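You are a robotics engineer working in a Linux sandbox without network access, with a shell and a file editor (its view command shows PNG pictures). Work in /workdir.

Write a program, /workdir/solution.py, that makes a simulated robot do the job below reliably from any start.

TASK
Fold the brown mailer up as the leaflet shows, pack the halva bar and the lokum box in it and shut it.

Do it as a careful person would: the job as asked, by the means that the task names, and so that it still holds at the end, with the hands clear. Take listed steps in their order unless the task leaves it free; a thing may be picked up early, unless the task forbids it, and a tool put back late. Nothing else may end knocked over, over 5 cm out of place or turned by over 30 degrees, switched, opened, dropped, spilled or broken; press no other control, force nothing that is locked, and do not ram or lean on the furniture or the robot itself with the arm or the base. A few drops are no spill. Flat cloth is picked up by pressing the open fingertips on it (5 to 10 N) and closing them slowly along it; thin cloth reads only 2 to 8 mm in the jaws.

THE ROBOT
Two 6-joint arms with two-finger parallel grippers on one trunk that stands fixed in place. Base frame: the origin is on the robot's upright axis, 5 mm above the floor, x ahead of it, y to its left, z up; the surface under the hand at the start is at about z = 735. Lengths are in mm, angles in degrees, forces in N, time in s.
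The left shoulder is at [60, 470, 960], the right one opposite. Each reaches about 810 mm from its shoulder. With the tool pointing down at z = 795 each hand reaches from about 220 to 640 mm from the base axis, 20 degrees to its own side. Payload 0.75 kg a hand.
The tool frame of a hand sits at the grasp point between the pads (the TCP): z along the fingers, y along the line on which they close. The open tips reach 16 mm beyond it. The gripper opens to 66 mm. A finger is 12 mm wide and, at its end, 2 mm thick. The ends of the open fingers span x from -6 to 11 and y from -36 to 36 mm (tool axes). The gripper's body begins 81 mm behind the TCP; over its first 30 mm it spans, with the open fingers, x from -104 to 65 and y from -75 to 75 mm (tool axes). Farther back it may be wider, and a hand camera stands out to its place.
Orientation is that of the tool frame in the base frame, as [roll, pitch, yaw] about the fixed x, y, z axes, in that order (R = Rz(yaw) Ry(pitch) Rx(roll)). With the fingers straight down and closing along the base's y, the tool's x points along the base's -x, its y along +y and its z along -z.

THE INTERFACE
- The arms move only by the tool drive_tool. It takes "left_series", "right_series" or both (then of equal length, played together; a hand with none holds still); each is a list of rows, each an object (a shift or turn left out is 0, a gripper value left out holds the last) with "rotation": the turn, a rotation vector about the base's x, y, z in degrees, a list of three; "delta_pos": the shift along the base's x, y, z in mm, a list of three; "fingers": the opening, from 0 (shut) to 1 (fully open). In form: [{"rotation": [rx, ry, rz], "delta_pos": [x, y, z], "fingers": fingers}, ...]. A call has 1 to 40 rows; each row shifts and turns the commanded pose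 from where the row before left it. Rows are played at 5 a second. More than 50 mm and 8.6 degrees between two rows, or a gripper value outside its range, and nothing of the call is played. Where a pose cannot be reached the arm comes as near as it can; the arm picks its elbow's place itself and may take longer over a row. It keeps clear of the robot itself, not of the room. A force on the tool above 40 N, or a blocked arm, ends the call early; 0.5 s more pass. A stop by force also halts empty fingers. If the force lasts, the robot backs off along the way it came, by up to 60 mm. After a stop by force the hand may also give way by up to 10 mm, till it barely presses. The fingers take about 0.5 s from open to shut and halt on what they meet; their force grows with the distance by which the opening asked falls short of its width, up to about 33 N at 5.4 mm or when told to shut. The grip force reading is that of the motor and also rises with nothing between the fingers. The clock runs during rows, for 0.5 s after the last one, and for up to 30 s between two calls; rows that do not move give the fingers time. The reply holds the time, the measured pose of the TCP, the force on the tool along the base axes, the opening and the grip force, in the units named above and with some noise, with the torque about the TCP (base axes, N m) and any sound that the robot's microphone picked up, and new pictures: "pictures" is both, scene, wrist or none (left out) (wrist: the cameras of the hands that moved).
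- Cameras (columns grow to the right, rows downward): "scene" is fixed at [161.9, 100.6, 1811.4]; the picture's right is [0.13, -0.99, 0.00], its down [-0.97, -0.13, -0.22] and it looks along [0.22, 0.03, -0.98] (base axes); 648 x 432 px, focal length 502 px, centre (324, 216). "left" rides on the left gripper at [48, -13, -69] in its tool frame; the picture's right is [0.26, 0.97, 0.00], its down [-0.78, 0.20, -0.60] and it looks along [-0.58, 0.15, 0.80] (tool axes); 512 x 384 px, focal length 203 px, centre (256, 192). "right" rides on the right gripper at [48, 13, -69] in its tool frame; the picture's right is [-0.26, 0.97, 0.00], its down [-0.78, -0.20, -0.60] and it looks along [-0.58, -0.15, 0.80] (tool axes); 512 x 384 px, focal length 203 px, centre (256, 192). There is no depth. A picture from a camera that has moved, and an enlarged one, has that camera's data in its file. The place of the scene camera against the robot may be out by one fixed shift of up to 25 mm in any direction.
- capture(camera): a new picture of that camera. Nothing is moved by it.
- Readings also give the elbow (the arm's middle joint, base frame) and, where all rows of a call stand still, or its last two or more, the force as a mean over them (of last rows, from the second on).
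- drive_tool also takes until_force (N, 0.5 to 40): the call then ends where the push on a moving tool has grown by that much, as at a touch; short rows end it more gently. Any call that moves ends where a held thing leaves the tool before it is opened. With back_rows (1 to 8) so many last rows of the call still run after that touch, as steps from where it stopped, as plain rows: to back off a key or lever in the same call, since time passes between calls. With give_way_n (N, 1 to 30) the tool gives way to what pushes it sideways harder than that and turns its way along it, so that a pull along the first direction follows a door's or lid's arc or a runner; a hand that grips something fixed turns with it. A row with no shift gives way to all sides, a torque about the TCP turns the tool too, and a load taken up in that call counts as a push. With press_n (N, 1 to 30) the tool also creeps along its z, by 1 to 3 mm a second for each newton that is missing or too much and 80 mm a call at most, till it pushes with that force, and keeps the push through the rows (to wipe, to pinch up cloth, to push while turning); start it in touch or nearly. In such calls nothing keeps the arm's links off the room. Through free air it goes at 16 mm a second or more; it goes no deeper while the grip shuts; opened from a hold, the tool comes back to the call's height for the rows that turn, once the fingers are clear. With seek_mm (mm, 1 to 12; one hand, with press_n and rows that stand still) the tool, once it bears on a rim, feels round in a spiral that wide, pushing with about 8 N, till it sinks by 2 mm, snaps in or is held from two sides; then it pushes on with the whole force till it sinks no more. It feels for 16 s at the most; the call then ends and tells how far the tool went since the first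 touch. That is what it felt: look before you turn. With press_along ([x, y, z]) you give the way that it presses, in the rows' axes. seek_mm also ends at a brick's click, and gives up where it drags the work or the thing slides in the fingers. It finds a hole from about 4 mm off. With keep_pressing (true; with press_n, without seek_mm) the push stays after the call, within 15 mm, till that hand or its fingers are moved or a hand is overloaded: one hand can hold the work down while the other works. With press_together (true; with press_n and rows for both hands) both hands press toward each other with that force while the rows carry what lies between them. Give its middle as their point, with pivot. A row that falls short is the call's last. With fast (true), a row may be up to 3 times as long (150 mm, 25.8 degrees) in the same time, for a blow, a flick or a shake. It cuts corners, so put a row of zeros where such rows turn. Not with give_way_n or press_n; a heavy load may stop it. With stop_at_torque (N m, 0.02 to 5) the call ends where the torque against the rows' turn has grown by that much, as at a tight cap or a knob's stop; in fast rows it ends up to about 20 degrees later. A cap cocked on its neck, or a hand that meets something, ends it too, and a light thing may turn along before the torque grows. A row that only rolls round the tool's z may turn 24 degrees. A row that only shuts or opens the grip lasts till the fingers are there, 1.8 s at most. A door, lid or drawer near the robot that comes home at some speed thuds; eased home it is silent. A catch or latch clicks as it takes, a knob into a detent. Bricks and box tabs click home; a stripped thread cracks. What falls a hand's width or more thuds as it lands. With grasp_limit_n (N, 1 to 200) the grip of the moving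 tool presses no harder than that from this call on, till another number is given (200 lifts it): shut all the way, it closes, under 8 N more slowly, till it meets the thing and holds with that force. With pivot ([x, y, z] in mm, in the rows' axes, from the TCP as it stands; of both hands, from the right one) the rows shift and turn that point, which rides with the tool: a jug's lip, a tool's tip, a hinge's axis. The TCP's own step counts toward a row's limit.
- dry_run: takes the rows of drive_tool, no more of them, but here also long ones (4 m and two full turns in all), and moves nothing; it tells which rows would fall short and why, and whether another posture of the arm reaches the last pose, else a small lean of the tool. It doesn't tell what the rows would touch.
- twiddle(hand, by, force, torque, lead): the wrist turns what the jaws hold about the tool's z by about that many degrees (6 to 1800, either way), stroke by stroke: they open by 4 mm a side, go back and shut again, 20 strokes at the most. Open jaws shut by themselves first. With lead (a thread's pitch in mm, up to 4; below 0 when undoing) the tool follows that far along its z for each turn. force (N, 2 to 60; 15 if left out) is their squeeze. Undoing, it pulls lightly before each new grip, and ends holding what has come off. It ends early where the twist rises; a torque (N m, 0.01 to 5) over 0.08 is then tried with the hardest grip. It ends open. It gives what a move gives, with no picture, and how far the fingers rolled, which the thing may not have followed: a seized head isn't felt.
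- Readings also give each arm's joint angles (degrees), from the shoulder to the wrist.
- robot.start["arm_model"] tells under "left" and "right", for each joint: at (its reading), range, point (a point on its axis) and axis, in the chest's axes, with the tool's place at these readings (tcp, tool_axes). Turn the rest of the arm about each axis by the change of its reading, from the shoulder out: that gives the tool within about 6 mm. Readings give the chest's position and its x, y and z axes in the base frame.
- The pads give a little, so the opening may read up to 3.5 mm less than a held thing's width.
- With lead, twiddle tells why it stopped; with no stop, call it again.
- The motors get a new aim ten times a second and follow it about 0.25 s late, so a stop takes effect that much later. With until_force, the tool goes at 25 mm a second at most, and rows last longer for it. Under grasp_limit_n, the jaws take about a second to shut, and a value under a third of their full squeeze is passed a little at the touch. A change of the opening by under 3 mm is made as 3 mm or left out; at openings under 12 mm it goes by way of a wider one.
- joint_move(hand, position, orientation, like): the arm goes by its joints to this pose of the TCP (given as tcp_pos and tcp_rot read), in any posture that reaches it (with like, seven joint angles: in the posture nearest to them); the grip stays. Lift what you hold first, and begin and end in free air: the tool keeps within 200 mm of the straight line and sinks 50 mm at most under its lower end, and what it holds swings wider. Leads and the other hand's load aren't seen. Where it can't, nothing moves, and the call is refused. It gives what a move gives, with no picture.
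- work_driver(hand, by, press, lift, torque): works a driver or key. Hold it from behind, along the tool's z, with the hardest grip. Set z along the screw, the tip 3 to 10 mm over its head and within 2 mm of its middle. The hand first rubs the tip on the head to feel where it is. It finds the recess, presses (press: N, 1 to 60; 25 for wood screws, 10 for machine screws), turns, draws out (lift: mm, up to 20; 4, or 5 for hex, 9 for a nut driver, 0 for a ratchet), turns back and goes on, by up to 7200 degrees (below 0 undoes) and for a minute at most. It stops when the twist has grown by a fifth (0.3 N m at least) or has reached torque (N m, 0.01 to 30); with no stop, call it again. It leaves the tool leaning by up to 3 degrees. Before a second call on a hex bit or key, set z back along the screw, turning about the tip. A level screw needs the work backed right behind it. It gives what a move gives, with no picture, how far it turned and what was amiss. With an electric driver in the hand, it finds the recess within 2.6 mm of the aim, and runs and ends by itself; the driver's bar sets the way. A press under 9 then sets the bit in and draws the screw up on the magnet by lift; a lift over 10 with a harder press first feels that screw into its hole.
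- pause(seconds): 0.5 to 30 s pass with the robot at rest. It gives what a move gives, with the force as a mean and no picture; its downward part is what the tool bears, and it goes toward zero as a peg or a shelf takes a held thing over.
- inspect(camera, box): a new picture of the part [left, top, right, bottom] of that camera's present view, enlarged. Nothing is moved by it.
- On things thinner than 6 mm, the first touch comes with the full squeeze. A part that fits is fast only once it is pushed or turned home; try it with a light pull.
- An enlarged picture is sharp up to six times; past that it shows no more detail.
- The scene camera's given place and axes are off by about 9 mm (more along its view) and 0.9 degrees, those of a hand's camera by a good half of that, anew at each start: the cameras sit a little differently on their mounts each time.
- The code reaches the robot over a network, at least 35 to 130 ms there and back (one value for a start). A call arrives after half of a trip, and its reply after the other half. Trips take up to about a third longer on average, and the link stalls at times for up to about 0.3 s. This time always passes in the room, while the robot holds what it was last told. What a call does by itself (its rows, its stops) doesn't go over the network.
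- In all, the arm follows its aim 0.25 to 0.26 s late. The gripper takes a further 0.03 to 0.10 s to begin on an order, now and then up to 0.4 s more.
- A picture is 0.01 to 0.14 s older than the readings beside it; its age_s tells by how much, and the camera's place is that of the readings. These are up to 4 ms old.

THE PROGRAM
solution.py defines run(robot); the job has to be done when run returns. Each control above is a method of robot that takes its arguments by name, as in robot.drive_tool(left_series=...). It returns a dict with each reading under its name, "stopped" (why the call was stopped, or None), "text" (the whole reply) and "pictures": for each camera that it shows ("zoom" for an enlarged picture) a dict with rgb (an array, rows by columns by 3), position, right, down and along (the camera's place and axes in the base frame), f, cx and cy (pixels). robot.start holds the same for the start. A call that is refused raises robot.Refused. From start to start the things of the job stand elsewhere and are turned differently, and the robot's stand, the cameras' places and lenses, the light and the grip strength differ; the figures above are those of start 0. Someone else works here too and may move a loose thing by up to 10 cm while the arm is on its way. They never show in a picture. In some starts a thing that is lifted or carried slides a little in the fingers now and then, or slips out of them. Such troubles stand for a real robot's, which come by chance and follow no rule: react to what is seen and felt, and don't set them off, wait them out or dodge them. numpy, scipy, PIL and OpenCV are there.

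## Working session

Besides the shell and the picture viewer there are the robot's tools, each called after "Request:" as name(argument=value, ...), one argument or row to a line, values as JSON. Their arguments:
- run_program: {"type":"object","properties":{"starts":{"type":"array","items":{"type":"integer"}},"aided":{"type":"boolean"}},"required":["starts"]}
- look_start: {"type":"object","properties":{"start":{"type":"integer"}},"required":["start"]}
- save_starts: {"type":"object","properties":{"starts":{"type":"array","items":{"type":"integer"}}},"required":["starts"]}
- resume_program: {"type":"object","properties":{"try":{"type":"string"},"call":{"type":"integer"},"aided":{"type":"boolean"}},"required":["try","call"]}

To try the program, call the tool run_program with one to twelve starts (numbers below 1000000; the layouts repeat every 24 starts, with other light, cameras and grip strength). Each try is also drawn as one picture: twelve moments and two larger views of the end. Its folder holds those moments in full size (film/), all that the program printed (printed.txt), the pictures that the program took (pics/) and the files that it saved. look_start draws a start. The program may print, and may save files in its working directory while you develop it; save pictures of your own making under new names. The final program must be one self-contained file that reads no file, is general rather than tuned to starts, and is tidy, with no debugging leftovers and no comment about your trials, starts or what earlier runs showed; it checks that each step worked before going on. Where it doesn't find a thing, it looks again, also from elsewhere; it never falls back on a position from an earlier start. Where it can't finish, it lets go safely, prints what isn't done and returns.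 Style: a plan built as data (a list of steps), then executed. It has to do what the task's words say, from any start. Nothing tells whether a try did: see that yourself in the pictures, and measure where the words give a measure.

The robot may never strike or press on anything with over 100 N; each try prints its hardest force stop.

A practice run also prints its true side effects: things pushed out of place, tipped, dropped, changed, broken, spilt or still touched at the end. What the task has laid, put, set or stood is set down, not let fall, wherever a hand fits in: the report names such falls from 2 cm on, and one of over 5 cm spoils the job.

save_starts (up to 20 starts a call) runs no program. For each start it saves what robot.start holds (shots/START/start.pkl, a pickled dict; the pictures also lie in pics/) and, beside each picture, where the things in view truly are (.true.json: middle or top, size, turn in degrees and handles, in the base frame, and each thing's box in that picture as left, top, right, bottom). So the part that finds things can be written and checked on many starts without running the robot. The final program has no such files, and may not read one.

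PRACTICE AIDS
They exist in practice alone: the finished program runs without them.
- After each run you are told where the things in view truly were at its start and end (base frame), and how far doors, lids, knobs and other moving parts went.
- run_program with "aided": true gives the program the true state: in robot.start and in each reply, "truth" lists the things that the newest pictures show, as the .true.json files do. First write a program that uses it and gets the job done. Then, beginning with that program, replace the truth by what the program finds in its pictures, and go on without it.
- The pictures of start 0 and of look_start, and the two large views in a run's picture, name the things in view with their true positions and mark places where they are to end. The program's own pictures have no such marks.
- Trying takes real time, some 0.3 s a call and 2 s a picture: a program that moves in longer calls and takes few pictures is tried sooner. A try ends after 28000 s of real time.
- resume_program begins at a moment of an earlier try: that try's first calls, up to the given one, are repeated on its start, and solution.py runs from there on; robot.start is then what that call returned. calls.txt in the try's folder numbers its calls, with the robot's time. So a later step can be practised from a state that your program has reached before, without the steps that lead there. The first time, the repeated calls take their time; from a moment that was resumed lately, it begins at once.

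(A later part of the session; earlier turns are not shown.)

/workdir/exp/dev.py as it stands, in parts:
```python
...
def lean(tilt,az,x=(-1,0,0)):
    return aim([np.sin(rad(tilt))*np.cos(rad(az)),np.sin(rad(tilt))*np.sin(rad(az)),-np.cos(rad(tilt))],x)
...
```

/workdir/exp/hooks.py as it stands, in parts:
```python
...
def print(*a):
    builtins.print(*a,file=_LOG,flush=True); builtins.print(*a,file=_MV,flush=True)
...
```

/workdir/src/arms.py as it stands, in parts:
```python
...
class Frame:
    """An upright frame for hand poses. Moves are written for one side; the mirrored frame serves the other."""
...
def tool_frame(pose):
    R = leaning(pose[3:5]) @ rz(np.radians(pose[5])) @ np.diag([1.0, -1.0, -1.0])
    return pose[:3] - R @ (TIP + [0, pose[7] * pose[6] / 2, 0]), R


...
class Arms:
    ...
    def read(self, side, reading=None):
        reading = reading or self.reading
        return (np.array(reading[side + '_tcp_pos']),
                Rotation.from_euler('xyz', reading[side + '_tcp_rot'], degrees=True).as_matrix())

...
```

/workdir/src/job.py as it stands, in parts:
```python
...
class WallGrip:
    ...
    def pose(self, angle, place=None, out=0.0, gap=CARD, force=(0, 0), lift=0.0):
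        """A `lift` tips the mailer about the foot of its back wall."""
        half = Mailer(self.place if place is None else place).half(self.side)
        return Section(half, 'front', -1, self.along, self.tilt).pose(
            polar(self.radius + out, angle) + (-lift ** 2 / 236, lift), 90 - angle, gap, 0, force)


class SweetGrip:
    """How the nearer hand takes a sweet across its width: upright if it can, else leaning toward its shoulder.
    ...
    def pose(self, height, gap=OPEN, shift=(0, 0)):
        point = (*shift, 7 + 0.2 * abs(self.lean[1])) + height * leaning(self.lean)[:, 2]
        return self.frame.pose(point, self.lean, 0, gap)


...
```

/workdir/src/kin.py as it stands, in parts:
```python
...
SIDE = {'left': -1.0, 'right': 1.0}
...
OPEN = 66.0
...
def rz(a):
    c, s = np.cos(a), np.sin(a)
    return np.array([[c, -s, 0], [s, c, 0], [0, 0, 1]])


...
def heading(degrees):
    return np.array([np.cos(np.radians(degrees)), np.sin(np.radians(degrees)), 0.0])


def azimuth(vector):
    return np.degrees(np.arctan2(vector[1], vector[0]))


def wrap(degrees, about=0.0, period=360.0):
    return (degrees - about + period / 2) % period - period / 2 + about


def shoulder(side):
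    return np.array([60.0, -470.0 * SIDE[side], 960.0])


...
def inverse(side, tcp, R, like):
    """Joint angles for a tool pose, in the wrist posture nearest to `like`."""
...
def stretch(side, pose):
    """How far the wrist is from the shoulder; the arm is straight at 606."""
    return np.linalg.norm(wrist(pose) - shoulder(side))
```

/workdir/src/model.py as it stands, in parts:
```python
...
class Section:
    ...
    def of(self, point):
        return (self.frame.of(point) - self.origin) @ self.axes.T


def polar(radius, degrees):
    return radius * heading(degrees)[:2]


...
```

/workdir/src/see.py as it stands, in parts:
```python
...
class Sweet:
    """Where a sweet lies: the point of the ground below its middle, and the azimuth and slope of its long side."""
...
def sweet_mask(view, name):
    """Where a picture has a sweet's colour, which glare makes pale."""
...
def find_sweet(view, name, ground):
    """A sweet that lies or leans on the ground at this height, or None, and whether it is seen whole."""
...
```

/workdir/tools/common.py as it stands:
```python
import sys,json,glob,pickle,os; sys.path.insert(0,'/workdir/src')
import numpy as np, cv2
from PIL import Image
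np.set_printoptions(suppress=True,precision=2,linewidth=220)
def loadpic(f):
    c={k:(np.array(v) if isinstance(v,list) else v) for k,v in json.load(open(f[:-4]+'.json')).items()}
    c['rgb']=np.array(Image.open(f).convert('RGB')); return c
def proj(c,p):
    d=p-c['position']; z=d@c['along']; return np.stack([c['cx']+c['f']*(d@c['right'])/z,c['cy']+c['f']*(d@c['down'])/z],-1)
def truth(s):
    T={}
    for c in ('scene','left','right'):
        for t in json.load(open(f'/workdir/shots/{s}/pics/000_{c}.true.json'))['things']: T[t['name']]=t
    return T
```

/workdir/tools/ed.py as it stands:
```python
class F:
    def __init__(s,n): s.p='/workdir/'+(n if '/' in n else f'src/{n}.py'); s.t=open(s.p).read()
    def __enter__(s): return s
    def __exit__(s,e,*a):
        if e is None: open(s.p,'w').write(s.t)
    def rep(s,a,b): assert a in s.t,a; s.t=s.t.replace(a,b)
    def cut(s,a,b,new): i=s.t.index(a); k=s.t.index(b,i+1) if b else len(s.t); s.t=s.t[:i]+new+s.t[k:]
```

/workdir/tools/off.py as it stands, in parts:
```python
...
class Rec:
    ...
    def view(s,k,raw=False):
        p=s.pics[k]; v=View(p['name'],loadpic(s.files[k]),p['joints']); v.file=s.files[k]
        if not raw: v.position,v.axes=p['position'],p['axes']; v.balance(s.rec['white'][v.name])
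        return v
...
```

View /workdir/view/a.png

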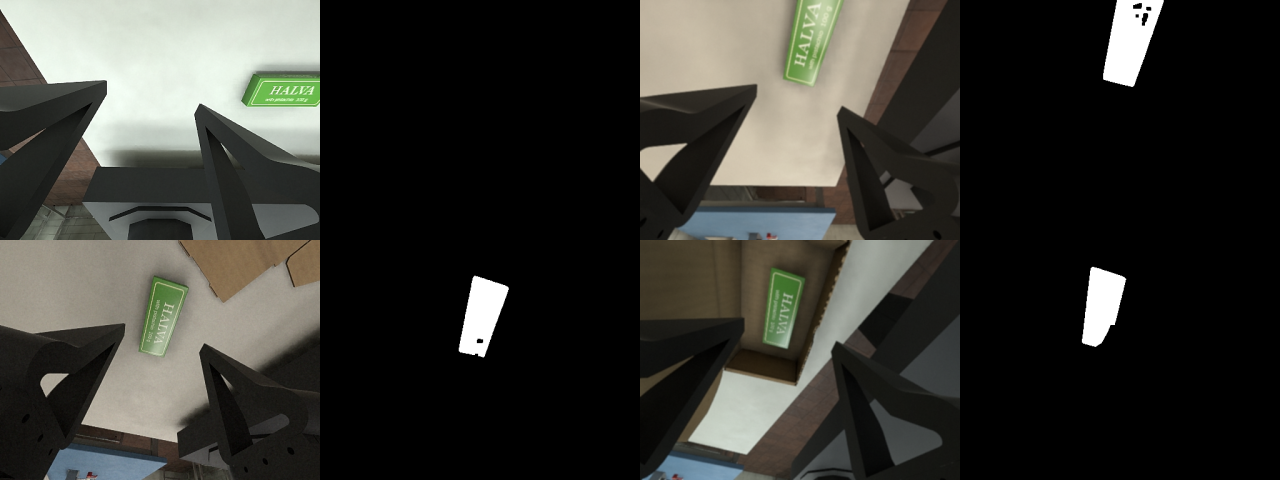

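View /workdir/runs/100_start136/film.png

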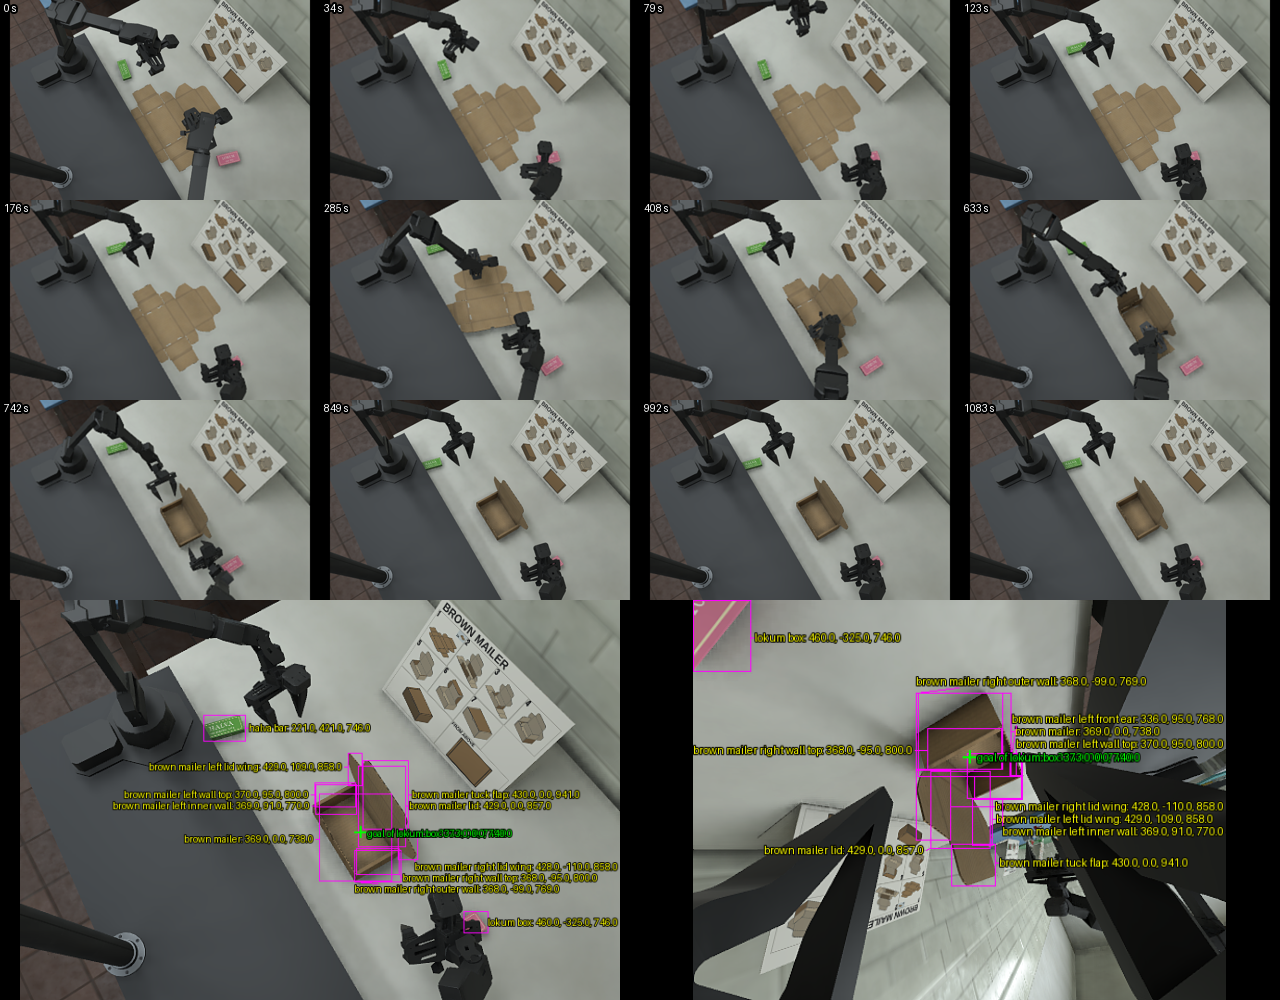

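```bash
cd /workdir && sed -n 1,30p tools/off.py | cut -c1-220; cat > /tmp/v.py <<'EOF'
import sys; sys.path.insert(0,'/workdir/tools')
from off import *
r=Rec('100_start136')
ims=[]
for k in (111,112,113,116,119,122):
    v=r.view(k); s,w=find_sweet(v,'halva bar',738.9); print(k,s and (s.foot.round(),round(s.yaw),s.slope),w)
    im=cv2.cvtColor(v.rgb.astype(np.uint8),cv2.COLOR_RGB2BGR).copy()
    cv2.drawContours(im,cv2.findContours(sweet_mask(v,'halva bar'),cv2.RETR_EXTERNAL,cv2.CHAIN_APPROX_NONE)[0],-1,(0,0,255),1)
    ims.append(cv2.resize(im,(400,300)))
cv2.imwrite('/workdir/view/b.png',np.vstack([np.hstack(ims[:3]),np.hstack(ims[3:])]))
EOF
python3 /tmp/v.py
```

```text
"""offline access to recorded runs: R=Rec('084_start2'); R.view(k) ; R.looks"""
import sys; sys.path.insert(0,'/workdir/tools')
from common import *
for m_ in('kin','model','arms','see','track','job','plan'): exec(compile(open(f'/workdir/src/{m_}.py').read(),f'/workdir/src/{m_}.py','exec'))
class Rec:
    def __init__(s,run):
        s.d=f'/workdir/runs/{run}'; s.name=run; s.rec=pickle.load(open(s.d+'/rec.pkl','rb')); s.looks=s.rec['looks']; s.pics=s.rec['pics']
        s.files=[None]+sorted((f for f in glob.glob(s.d+'/pics/*.png') if not os.path.basename(f).startswith('000_')),key=lambda f:int(os.path.basename(f).split('_')[0]))
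    def view(s,k,raw=False):
        p=s.pics[k]; v=View(p['name'],loadpic(s.files[k]),p['joints']); v.file=s.files[k]
        if not raw: v.position,v.axes=p['position'],p['axes']; v.balance(s.rec['white'][v.name])
        return v
    def eyes(s):
        class Rb:
            start={**s.pics[3]['joints']}
            capture=staticmethod(lambda camera:{'pictures':{'scene':loadpic(s.files[1])}})
        return Eyes(Rb,Arms(Rb))
def show(ims,out='/workdir/view/a.png',cols=3,h=300):
    ims=[np.repeat((np.clip(i,0,1)*255).astype(np.uint8)[...,None],3,2) if i.ndim==2 else i for i in ims]
    ims=[cv2.resize(i,(int(h*i.shape[1]/i.shape[0]),h),interpolation=cv2.INTER_AREA) for i in ims]; w=max(i.shape[1] for i in ims)
    M=np.zeros((h*((len(ims)+cols-1)//cols),w*min(cols,len(ims)),3),np.uint8)
    for k,i in enumerate(ims): M[k//cols*h:k//cols*h+h,k%cols*w:k%cols*w+i.shape[1]]=i
    Image.fromarray(M).save(out)
111 (array([244., 425., 739.]), 178, 0) False
112 (array([218., 419., 739.]), 167, 0) True
113 (array([232., 421., 739.]), 172, 0) False
116 (array([230., 418., 739.]), 169, 0) False
119 (array([240., 426., 739.]), 179, 0) False
122 (array([218., 419., 739.]), 167, 0) True
```

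View /workdir/view/b.png

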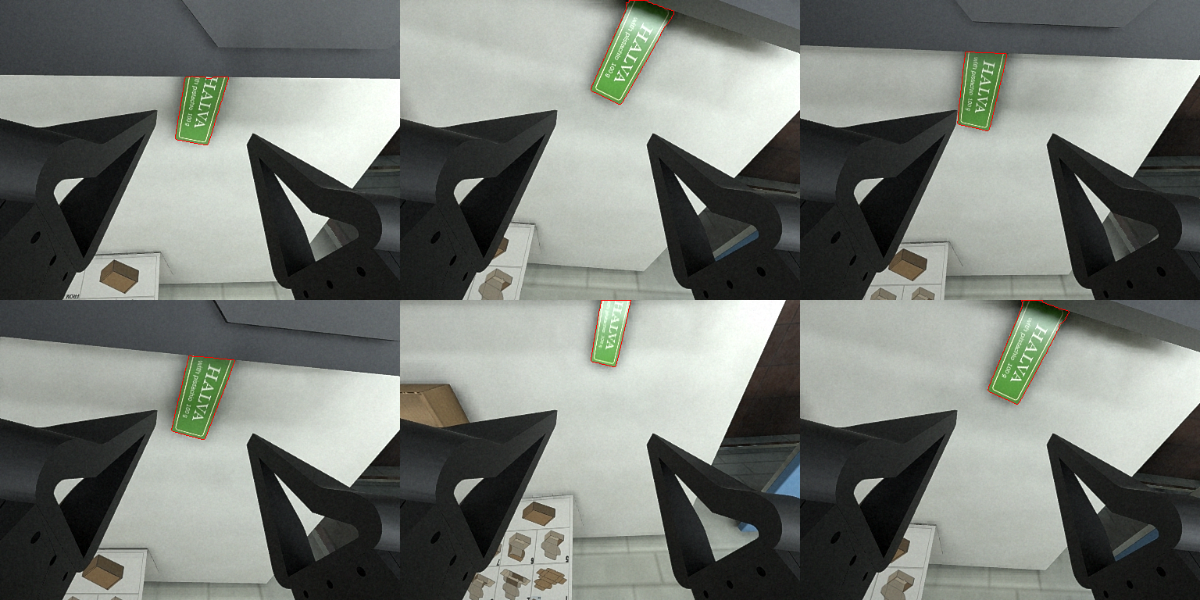

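```bash
cd /workdir; grep -l dry_run exp/*.py | head -3; python3 - <<'EOF'
import pickle,glob,re,numpy as np
s=pickle.load(open(glob.glob('/workdir/shots/*/start.pkl')[0],'rb'))
m=s['arm_model']['left']
js=m['joints'] if 'joints' in m else m
print([ (j['range']) for j in js] if isinstance(js,list) else m.keys())
# moves of sweets seen in aided logs
for f in sorted(glob.glob('/workdir/runs/0[89]*/out.txt')):
    L=open(f).read().split('\n'); last={}
    for i,l in enumerate(L):
        k=re.match(r'\s+(halva bar|lokum box) \[(.*)\]',l)
        if k:
            p=np.array(k[2].split(),float)
            if k[1] in last and any('has been moved' in x for x in L[max(0,i-3):i]): print(f.split('/')[-2],k[1],last[k[1]][[0,1,3]],'->',p[[0,1,3]])
            last[k[1]]=p
EOF
```

```text
dict_keys(['at', 'range', 'point', 'axis', 'slides', 'tcp', 'tool_axes'])
084_start18 lokum box [ 323. -496.   11.] -> [ 286. -556.   11.]
084_start3 lokum box [ 572. -127.  166.] -> [ 490. -141.  166.]
091_start112 halva bar [ 316.  361. -101.] -> [ 304.  309. -101.]
091_start113 lokum box [ 364. -400.   40.] -> [ 347. -327.   39.]
091_start96 halva bar [298. 487. -60.] -> [328. 422. -60.]
```

```bash
cd /workdir && python3 - <<'EOF'
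import pickle,glob
s=pickle.load(open(glob.glob('/workdir/shots/*/start.pkl')[0],'rb')); print(s['arm_model']['left']['range'])
EOF
PYTHONPATH=tools python3 - <<'EOF'
from ed import F
with F('kin') as f:
    f.rep("""OPEN = 66.0
""","""OPEN = 66.0
HAND_OUTLINE = np.array([(x, s * y, -81) for x, y in ((65, 30), (15, 75), (-15, 75), (-104, 30)) for s in (-1, 1)])
""")
    f.t+='''

def rear(pose):
    """The least x of the gripper's body; the plate that carries the arms overhangs the table up to x = 165."""
    tcp, R = tool_frame(pose)
    return tcp[0] + (HAND_OUTLINE @ R[0]).min()
'''
with F('job') as f:
    f.cut("class SweetGrip:","    def pose(self, height, gap=OPEN",'''class SweetGrip:
    """How the nearer hand takes a sweet across its width: upright, unless it lies too far from the robot or too near.

    If it can be, the hand's camera is turned inward, which keeps the long bracket opposite it away from the mailer.
    """

    def __init__(self, sweet):
        self.sweet, self.side = sweet, 'left' if sweet.foot[1] > 0 else 'right'
        ahead, s, is_near = azimuth(sweet.foot - shoulder(self.side)), SIDE[self.side], sweet.foot[0] < 290
        camera = ahead + s * max(wrap(s * (sweet.yaw - ahead), 94, 180), 16)
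        self.frame = Frame(sweet.foot, rz(np.radians(wrap(sweet.yaw, s * 155, 180) if is_near else camera)))
        toward = azimuth(self.frame.of(sweet.foot + heading(0) if is_near else shoulder(self.side)))
        for amount in range(61):
            self.lean = np.clip(polar(amount, toward), (-25, -10), (25, 10))
            if rear(self.pose(0)) > 178 if is_near else stretch(self.side, self.pose(0)) < 568:
                break

''')
    f.rep("for x in range(290, 540, 15)","for x in range(320, 540, 15)")
with F('see') as f:
    f.rep("180 < x < 720","150 < x < 720")
EOF
cat > /tmp/g.py <<'EOF'
exec(''.join(open(f'/workdir/src/{m}.py').read() for m in('kin','model','arms','see','track','job','plan')))
np.set_printoptions(suppress=True,linewidth=200)
for x in (185,205,230,260):
  for y in (150,300,450,600):
    o=[]
    for yaw in (0,45,70,90,110,135):
        g=SweetGrip(Sweet('halva bar',(x,y,737),yaw)); Q=np.degrees([inverse('left',*tool_frame(g.pose(h)),like=np.radians([0,0,90,0,90,0])) for h in (0,150)])
        o.append(f"l{g.lean[0]:.0f},{g.lean[1]:.0f} r{rear(g.pose(0)):.0f} q2:{Q[:,1].min():.0f} q3:{Q[:,2].max():.0f} q5:{Q[:,4].max():.0f} q6:{Q[0,5]:.0f}")
    print(x,y,' | '.join(o))
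EOF
python3 /tmp/g.py
```

```text
[[-175.0, 175.0], [-104.0, 70.0], [0.0, 0.0], [2.0, 178.0], [-175.0, 175.0], [-105.0, 126.0], [-175.0, 175.0]]
185 150 l-25,0 r170 q2:21 q3:112 q5:79 q6:37 | l-25,10 r167 q2:13 q3:120 q5:70 q6:67 | l-21,10 r140 q2:2 q3:128 q5:58 q6:85 | l0,10 r128 q2:9 q3:119 q5:67 q6:142 | l21,10 r138 q2:28 q3:104 q5:90 q6:169 | l-25,-10 r167 q2:30 q3:103 q5:90 q6:3
185 300 l-25,0 r170 q2:5 q3:137 q5:76 q6:19 | l-25,10 r167 q2:1 q3:142 q5:72 q6:45 | l-21,10 r140 q2:-11 q3:149 q5:66 q6:56 | l0,10 r128 q2:-12 q3:146 q5:66 q6:122 | l21,10 r138 q2:8 q3:134 q5:79 q6:158 | l-25,-10 r167 q2:12 q3:131 q5:81 q6:-11
185 450 l-25,0 r170 q2:-2 q3:149 q5:76 q6:2 | l-25,10 r167 q2:-2 q3:149 q5:77 q6:28 | l-21,10 r140 q2:-10 q3:155 q5:73 q6:37 | l0,10 r128 q2:-24 q3:160 q5:70 q6:93 | l21,10 r138 q2:-8 q3:153 q5:75 q6:145 | l-25,-10 r167 q2:-0 q3:147 q5:78 q6:-25
185 600 l-25,0 r170 q2:2 q3:141 q5:76 q6:-14 | l-25,10 r167 q2:8 q3:137 q5:80 q6:14 | l-21,10 r140 q2:4 q3:139 q5:78 q6:25 | l0,10 r128 q2:-16 q3:151 q5:66 q6:64 | l21,10 r138 q2:-13 q3:153 q5:68 q6:129 | l-25,-10 r167 q2:-1 q3:146 q5:74 q6:-40
205 150 l-20,0 r180 q2:19 q3:111 q5:77 q6:40 | l-19,10 r179 q2:14 q3:116 q5:71 q6:76 | l-21,10 r160 q2:5 q3:125 q5:60 q6:85 | l0,10 r148 q2:10 q3:117 q5:68 q6:140 | l21,10 r158 q2:30 q3:101 q5:92 q6:167 | l-19,-10 r179 q2:25 q3:106 q5:84 q6:2
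205 300 l-20,0 r180 q2:3 q3:136 q5:73 q6:22 | l-19,10 r179 q2:-0 q3:139 q5:71 q6:55 | l-21,10 r160 q2:-8 q3:146 q5:66 q6:58 | l0,10 r148 q2:-9 q3:143 q5:66 q6:121 | l21,10 r158 q2:10 q3:131 q5:80 q6:156 | l-19,-10 r179 q2:7 q3:133 q5:77 q6:-14
205 450 l-20,0 r180 q2:-5 q3:148 q5:74 q6:2 | l-19,10 r179 q2:-5 q3:148 q5:75 q6:35 | l-21,10 r160 q2:-7 q3:151 q5:73 q6:39 | l0,10 r148 q2:-20 q3:156 q5:69 q6:93 | l21,10 r158 q2:-5 q3:149 q5:75 q6:144 | l-19,-10 r179 q2:-4 q3:147 q5:75 q6:-30
205 600 l-20,0 r180 q2:-0 q3:141 q5:73 q6:-16 | l-19,10 r179 q2:3 q3:138 q5:76 q6:18 | l-21,10 r160 q2:6 q3:136 q5:78 q6:27 | l0,10 r148 q2:-13 q3:148 q5:66 q6:65 | l21,10 r158 q2:-10 q3:149 q5:68 q6:127 | l-19,-10 r179 q2:-3 q3:143 q5:72 q6:-49
230 150 l-6,0 r178 q2:11 q3:115 q5:67 q6:52 | l-6,6 r179 q2:12 q3:114 q5:68 q6:95 | l-9,10 r178 q2:11 q3:116 q5:67 q6:108 | l0,10 r173 q2:13 q3:114 q5:70 q6:138 | l12,10 r178 q2:23 q3:106 q5:82 q6:162 | l-6,-6 r179 q2:12 q3:114 q5:68 q6:5
230 300 l-6,0 r178 q2:-8 q3:141 q5:63 q6:34 | l-6,6 r179 q2:-7 q3:140 q5:65 q6:76 | l-9,10 r178 q2:-5 q3:140 q5:66 q6:85 | l0,10 r173 q2:-5 q3:139 q5:67 q6:119 | l12,10 r178 q2:4 q3:133 q5:74 q6:148 | l-6,-6 r179 q2:-6 q3:139 q5:65 q6:-14
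230 450 l-6,0 r178 q2:-20 q3:153 q5:65 q6:4 | l-6,6 r179 q2:-17 q3:152 q5:66 q6:49 | l-9,10 r178 q2:-11 q3:149 q5:70 q6:60 | l0,10 r173 q2:-15 q3:151 q5:68 q6:93 | l12,10 r178 q2:-9 q3:148 q5:72 q6:130 | l-6,-6 r179 q2:-17 q3:152 q5:66 q6:-41
230 600 l-6,0 r178 q2:-13 q3:146 q5:63 q6:-27 | l-6,6 r179 q2:-10 q3:144 q5:65 q6:20 | l-9,10 r178 q2:-2 q3:139 q5:71 q6:39 | l0,10 r173 q2:-9 q3:143 q5:67 q6:67 | l12,10 r178 q2:-8 q3:144 q5:67 q6:107 | l-6,-6 r179 q2:-11 q3:145 q5:65 q6:-69
260 150 l-0,0 r198 q2:10 q3:114 q5:63 q6:58 | l-0,0 r195 q2:10 q3:114 q5:63 q6:103 | l-0,0 r185 q2:9 q3:115 q5:63 q6:128 | l0,0 r185 q2:9 q3:115 q5:63 q6:148 | l0,0 r183 q2:9 q3:115 q5:63 q6:168 | l-0,-0 r195 q2:10 q3:114 q5:63 q6:13
260 300 l-0,0 r198 q2:-10 q3:139 q5:59 q6:40 | l-0,0 r195 q2:-10 q3:140 q5:59 q6:85 | l-0,0 r185 q2:-10 q3:140 q5:59 q6:110 | l0,0 r185 q2:-11 q3:140 q5:59 q6:130 | l0,0 r183 q2:-11 q3:141 q5:59 q6:150 | l-0,-0 r195 q2:-10 q3:139 q5:59 q6:-5
260 450 l-0,0 r198 q2:-22 q3:152 q5:60 q6:6 | l-0,0 r195 q2:-22 q3:152 q5:60 q6:50 | l-0,0 r185 q2:-22 q3:152 q5:60 q6:75 | l0,0 r185 q2:-22 q3:153 q5:60 q6:95 | l0,0 r183 q2:-23 q3:153 q5:60 q6:115 | l-0,-0 r195 q2:-22 q3:152 q5:60 q6:-39
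260 600 l-0,0 r198 q2:-14 q3:144 q5:59 q6:-33 | l-0,0 r195 q2:-14 q3:144 q5:59 q6:12 | l-0,0 r185 q2:-14 q3:144 q5:59 q6:37 | l0,0 r185 q2:-14 q3:145 q5:59 q6:56 | l0,0 r183 q2:-15 q3:145 q5:59 q6:76 | l-0,-0 r195 q2:-15 q3:145 q5:59 q6:-77
```

```bash
cd /workdir && wc -l src/*.py && cat tools/build.py
```

```text
  222 src/arms.py
  686 src/job.py
  111 src/kin.py
  118 src/model.py
   84 src/plan.py
  343 src/see.py
  157 src/track.py
 1721 total
"""build.py [first[:last]] [run folder to resume from] [NAME=value ...] [extra.py] ; 'final' builds the plain program.  TRUTH=1 (look by truth) TRIES=3 WATCH=(steps,)"""
import sys,pickle,base64,zlib,glob,os
a=sys.argv[1:]
src=''.join(open(f'/workdir/src/{m}.py').read() for m in('kin','model','arms','see','track','job','plan'))
if a[:1]!=['final']:
    rng=(a[0] if a else '0').split(':'); first=int(rng[0]); last=int(rng[1]) if len(rng)>1 else None
    st=''
    src+=open('/workdir/exp/hooks.py').read()+'TRUTH=0; TRIES=3\n'
    for x in a[1:]:
        if x.endswith('.py'): src+=open(x).read()
        elif '=' in x: src+=x+'\n'
        else:
            d=glob.glob(f'/workdir/runs/{x}' if '_' in x else f'/workdir/runs/{x}*')[0]; S=pickle.load(open(d+'/states.pkl','rb')); b=S[max(k for k in S if k<=first)]; st=base64.b64encode(zlib.compress(b)).decode(); print('resume',os.path.basename(d),'call',pickle.loads(b)['n'])
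    src+=f'\nFIRST,LAST,STATE={first},{last},{st!r}\n'
compile(src,'solution.py','exec'); open('/workdir/solution.py','w').write(src)
```

```bash
cd /workdir && cat src/kin.py src/plan.py
```

```text
"""Fold the brown mailer as the leaflet shows, pack the halva bar and the lokum box in it and shut it."""

import contextlib
import functools
import re
from typing import Callable, NamedTuple

import cv2
import numpy as np
from scipy.ndimage import map_coordinates
from scipy.optimize import least_squares
from scipy.spatial.transform import Rotation

# ---------------------------------------------------------------- geometry and kinematics

SIDE = {'left': -1.0, 'right': 1.0}
OTHER = {'left': 'right', 'right': 'left'}
UP = np.array([0.0, 0.0, 1.0])
UPPER_ARM, FOREARM, HAND = np.array([60.0, 0.0, 300.0]), 300.0, 200.0
TIP = np.array([3.0, 0.0, 16.0])
OPEN = 66.0
HAND_OUTLINE = np.array([(x, s * y, -81) for x, y in ((65, 30), (15, 75), (-15, 75), (-104, 30)) for s in (-1, 1)])
STIFFNESS = 1000 * np.array([82.0, 250.0, 240.0, 45.0, 80.0, 20.0])  # N mm per radian


def ry(a):
    c, s = np.cos(a), np.sin(a)
    return np.array([[c, 0, s], [0, 1, 0], [-s, 0, c]])


def rz(a):
    c, s = np.cos(a), np.sin(a)
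    return np.array([[c, -s, 0], [s, c, 0], [0, 0, 1]])


def turn(vector):
    return cv2.Rodrigues(np.asarray(vector, float))[0]


def heading(degrees):
    return np.array([np.cos(np.radians(degrees)), np.sin(np.radians(degrees)), 0.0])


def azimuth(vector):
    return np.degrees(np.arctan2(vector[1], vector[0]))


def wrap(degrees, about=0.0, period=360.0):
    return (degrees - about + period / 2) % period - period / 2 + about


def shoulder(side):
    return np.array([60.0, -470.0 * SIDE[side], 960.0])


def forward(side, q):
    """TCP and tool axes at the six joint angles q (radians)."""
    s = SIDE[side]
    upper = rz(s * q[0]) @ ry(q[1])
    fore = upper @ ry(q[2])
    R = fore @ rz(s * q[3]) @ ry(q[4]) @ rz(s * q[5])
    return shoulder(side) + upper @ UPPER_ARM + fore[:, 2] * FOREARM + R[:, 2] * HAND, R


def inverse(side, tcp, R, like):
    """Joint angles for a tool pose, in the wrist posture nearest to `like`."""
    s, upper, crook = SIDE[side], np.linalg.norm(UPPER_ARM), np.arctan2(UPPER_ARM[0], UPPER_ARM[2])
    w = tcp - R[:, 2] * HAND - shoulder(side)
    swing = np.arctan2(w[1], w[0])
    bend = np.arccos(np.clip((w @ w - upper ** 2 - FOREARM ** 2) / (2 * upper * FOREARM), -1, 1))
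    lean = (np.arctan2(np.hypot(w[0], w[1]), w[2])
            - np.arctan2(FOREARM * np.sin(bend), upper + FOREARM * np.cos(bend)))
    M = (rz(swing) @ ry(lean + bend)).T @ R
    a, b, c = np.arctan2(M[1, 2], M[0, 2]), np.arccos(np.clip(M[2, 2], -1, 1)), np.arctan2(M[2, 1], -M[2, 0])
    q = np.array([s * swing, lean - crook, bend + crook, s * a, b, s * c])
    flipped = np.r_[q[:3], q[3] - np.copysign(np.pi, q[3]), -b, q[5] - np.copysign(np.pi, q[5])]
    return min(q, flipped, key=lambda angles: np.abs(angles - like).sum())


def joint_loads(side, q, point, force):
    """The joint torques (N mm) with which the hand exerts this force at this point."""
    s = SIDE[side]
    upper = rz(s * q[0]) @ ry(q[1])
    fore = upper @ ry(q[2])
    hand = fore @ rz(s * q[3]) @ ry(q[4])
    elbow = shoulder(side) + upper @ UPPER_ARM
    axes = np.array([s * UP, upper[:, 1], upper[:, 1], s * fore[:, 2], hand[:, 1], s * hand[:, 2]])
    pivots = np.array([shoulder(side)] * 2 + [elbow] + [elbow + fore[:, 2] * FOREARM] * 3)
    return (axes * np.cross(point - pivots, force)).sum(1)


def sag(q):
    """How far the arm's own weight takes the joints past their commands."""
    return np.radians([0.0, 0.6 + 0.9 * np.sin(q[1]), 0.45, 0.0, 0.0, 0.0])


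def wrist(pose):
    tcp, R = tool_frame(pose)
    return tcp - R[:, 2] * HAND


def stretch(side, pose):
    """How far the wrist is from the shoulder; the arm is straight at 606."""
    return np.linalg.norm(wrist(pose) - shoulder(side))



def rear(pose):
    """The least x of the gripper's body; the plate that carries the arms overhangs the table up to x = 165."""
    tcp, R = tool_frame(pose)
    return tcp[0] + (HAND_OUTLINE @ R[0]).min()


# ---------------------------------------------------------------- the plan

class Step(NamedTuple):
    """`folds` gives, for the hinges that the step works on, the least, the usual and the greatest angle after it.

    The steps that it `needs` are done again first if their folds have come undone.
    """
    name: str
    action: Callable
    arguments: tuple = ()
    folds: dict = {}
    tries: int = 3
    needs: tuple = ()


def ears(side):
    return {'front': (65, 81, 100), 'back': (50, 65, 100),
            side + ' front ear': (72, 88, 110), side + ' back ear': (72, 85, 110)}


def side_wall(side):
    return {side + ' outer': (82, 90, 98), side + ' top': (60, 82, 105), side + ' inner': (75, 98, 120)}


LIFT_FRONT = Step('lift the edge of the front wall', Job.pinch_up, ('front', 1, 61), {'front': (20, 26, 100)}, 14)
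LIFT_FLAP = Step('lift the edge of the flap', Job.pinch_up, ('flap', -1, 55), {'flap': (20, 26, 60)}, 7)

PLAN = [
    Step('find the mailer', Job.calibrate),
    Step('make room beside the halva bar', Job.set_aside, ('halva bar',), tries=5),
    Step('make room beside the lokum box', Job.set_aside, ('lokum box',), tries=5),
    Step('turn the blank sideways', Job.slide_blank),
    LIFT_FRONT,
    LIFT_FLAP,
    Step('fold up the front wall', Job.fold_front_wall, (), {'front': (70, 86, 100)}, needs=(LIFT_FRONT,)),
    Step('raise the back wall', Job.raise_back_wall, (), {'back': (40, 51, 100), 'flap': (-25, -3, 45)}),
    Step('fold up the back wall', Job.fold_back_wall, (), {'back': (62, 70, 100)}),
    Step('fold in the left ears', Job.fold_ears, ('left',), ears('left')),
    Step('fold in the right ears', Job.fold_ears, ('right',), ears('right')),
    Step('fold up the right outer wall', Job.raise_side_wall, ('right',), {'right outer': (30, 42, 70)}),
    Step('fold up the left outer wall', Job.raise_side_wall, ('left',), {'left outer': (30, 42, 70)}),
    Step('lock the left inner wall', Job.close_side_wall, ('left',), side_wall('left')),
    Step('lock the right inner wall', Job.close_side_wall, ('right',), side_wall('right')),
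    Step('pack the halva bar', Job.pack, ('halva bar', 0), tries=6),
    Step('pack the lokum box', Job.pack, ('lokum box', 18), tries=6),
    Step('fold in the right wing', Job.fold_wing, ('right',), {'right wing': (76, 92, 115)}),
    Step('fold in the left wing', Job.fold_wing, ('left',), {'left wing': (76, 92, 115)}),
    Step('fold the flap', Job.fold_flap, ('right',), {'lid': (15, 32, 55), 'flap': (45, 56, 90)}),
    Step('shut the lid', Job.shut_lid, ('left',), {'lid': (82, 91, 100), 'flap': (80, 88, 105)}),
]


def has_worked(job, step):
    return all(least <= job.mailer[name] <= most for name, (least, _, most) in step.folds.items())


def carry_out(job, step):
    """Try a step until the pictures show that it has worked."""
    expected = {name: usual for name, (_, usual, _) in step.folds.items()}
    for _ in range(step.tries):
        if not all(has_worked(job, earlier) or carry_out(job, earlier) for earlier in step.needs):
            break
        try:
            step.action(job, *step.arguments)
            job.look(expected)
            if has_worked(job, step):
                return True
        except Trouble as trouble:
            print(f'{step.name}: {trouble}')
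            job.let_go()
            with contextlib.suppress(Trouble):
                job.look(expected)
    return False


def run(robot):
    job = Job(robot)
    for number, step in enumerate(PLAN):
        if not carry_out(job, step):
            print('Not done:', '; '.join(step.name for step in PLAN[number:]))
            return
    print('The mailer is folded, packed and shut.')
```

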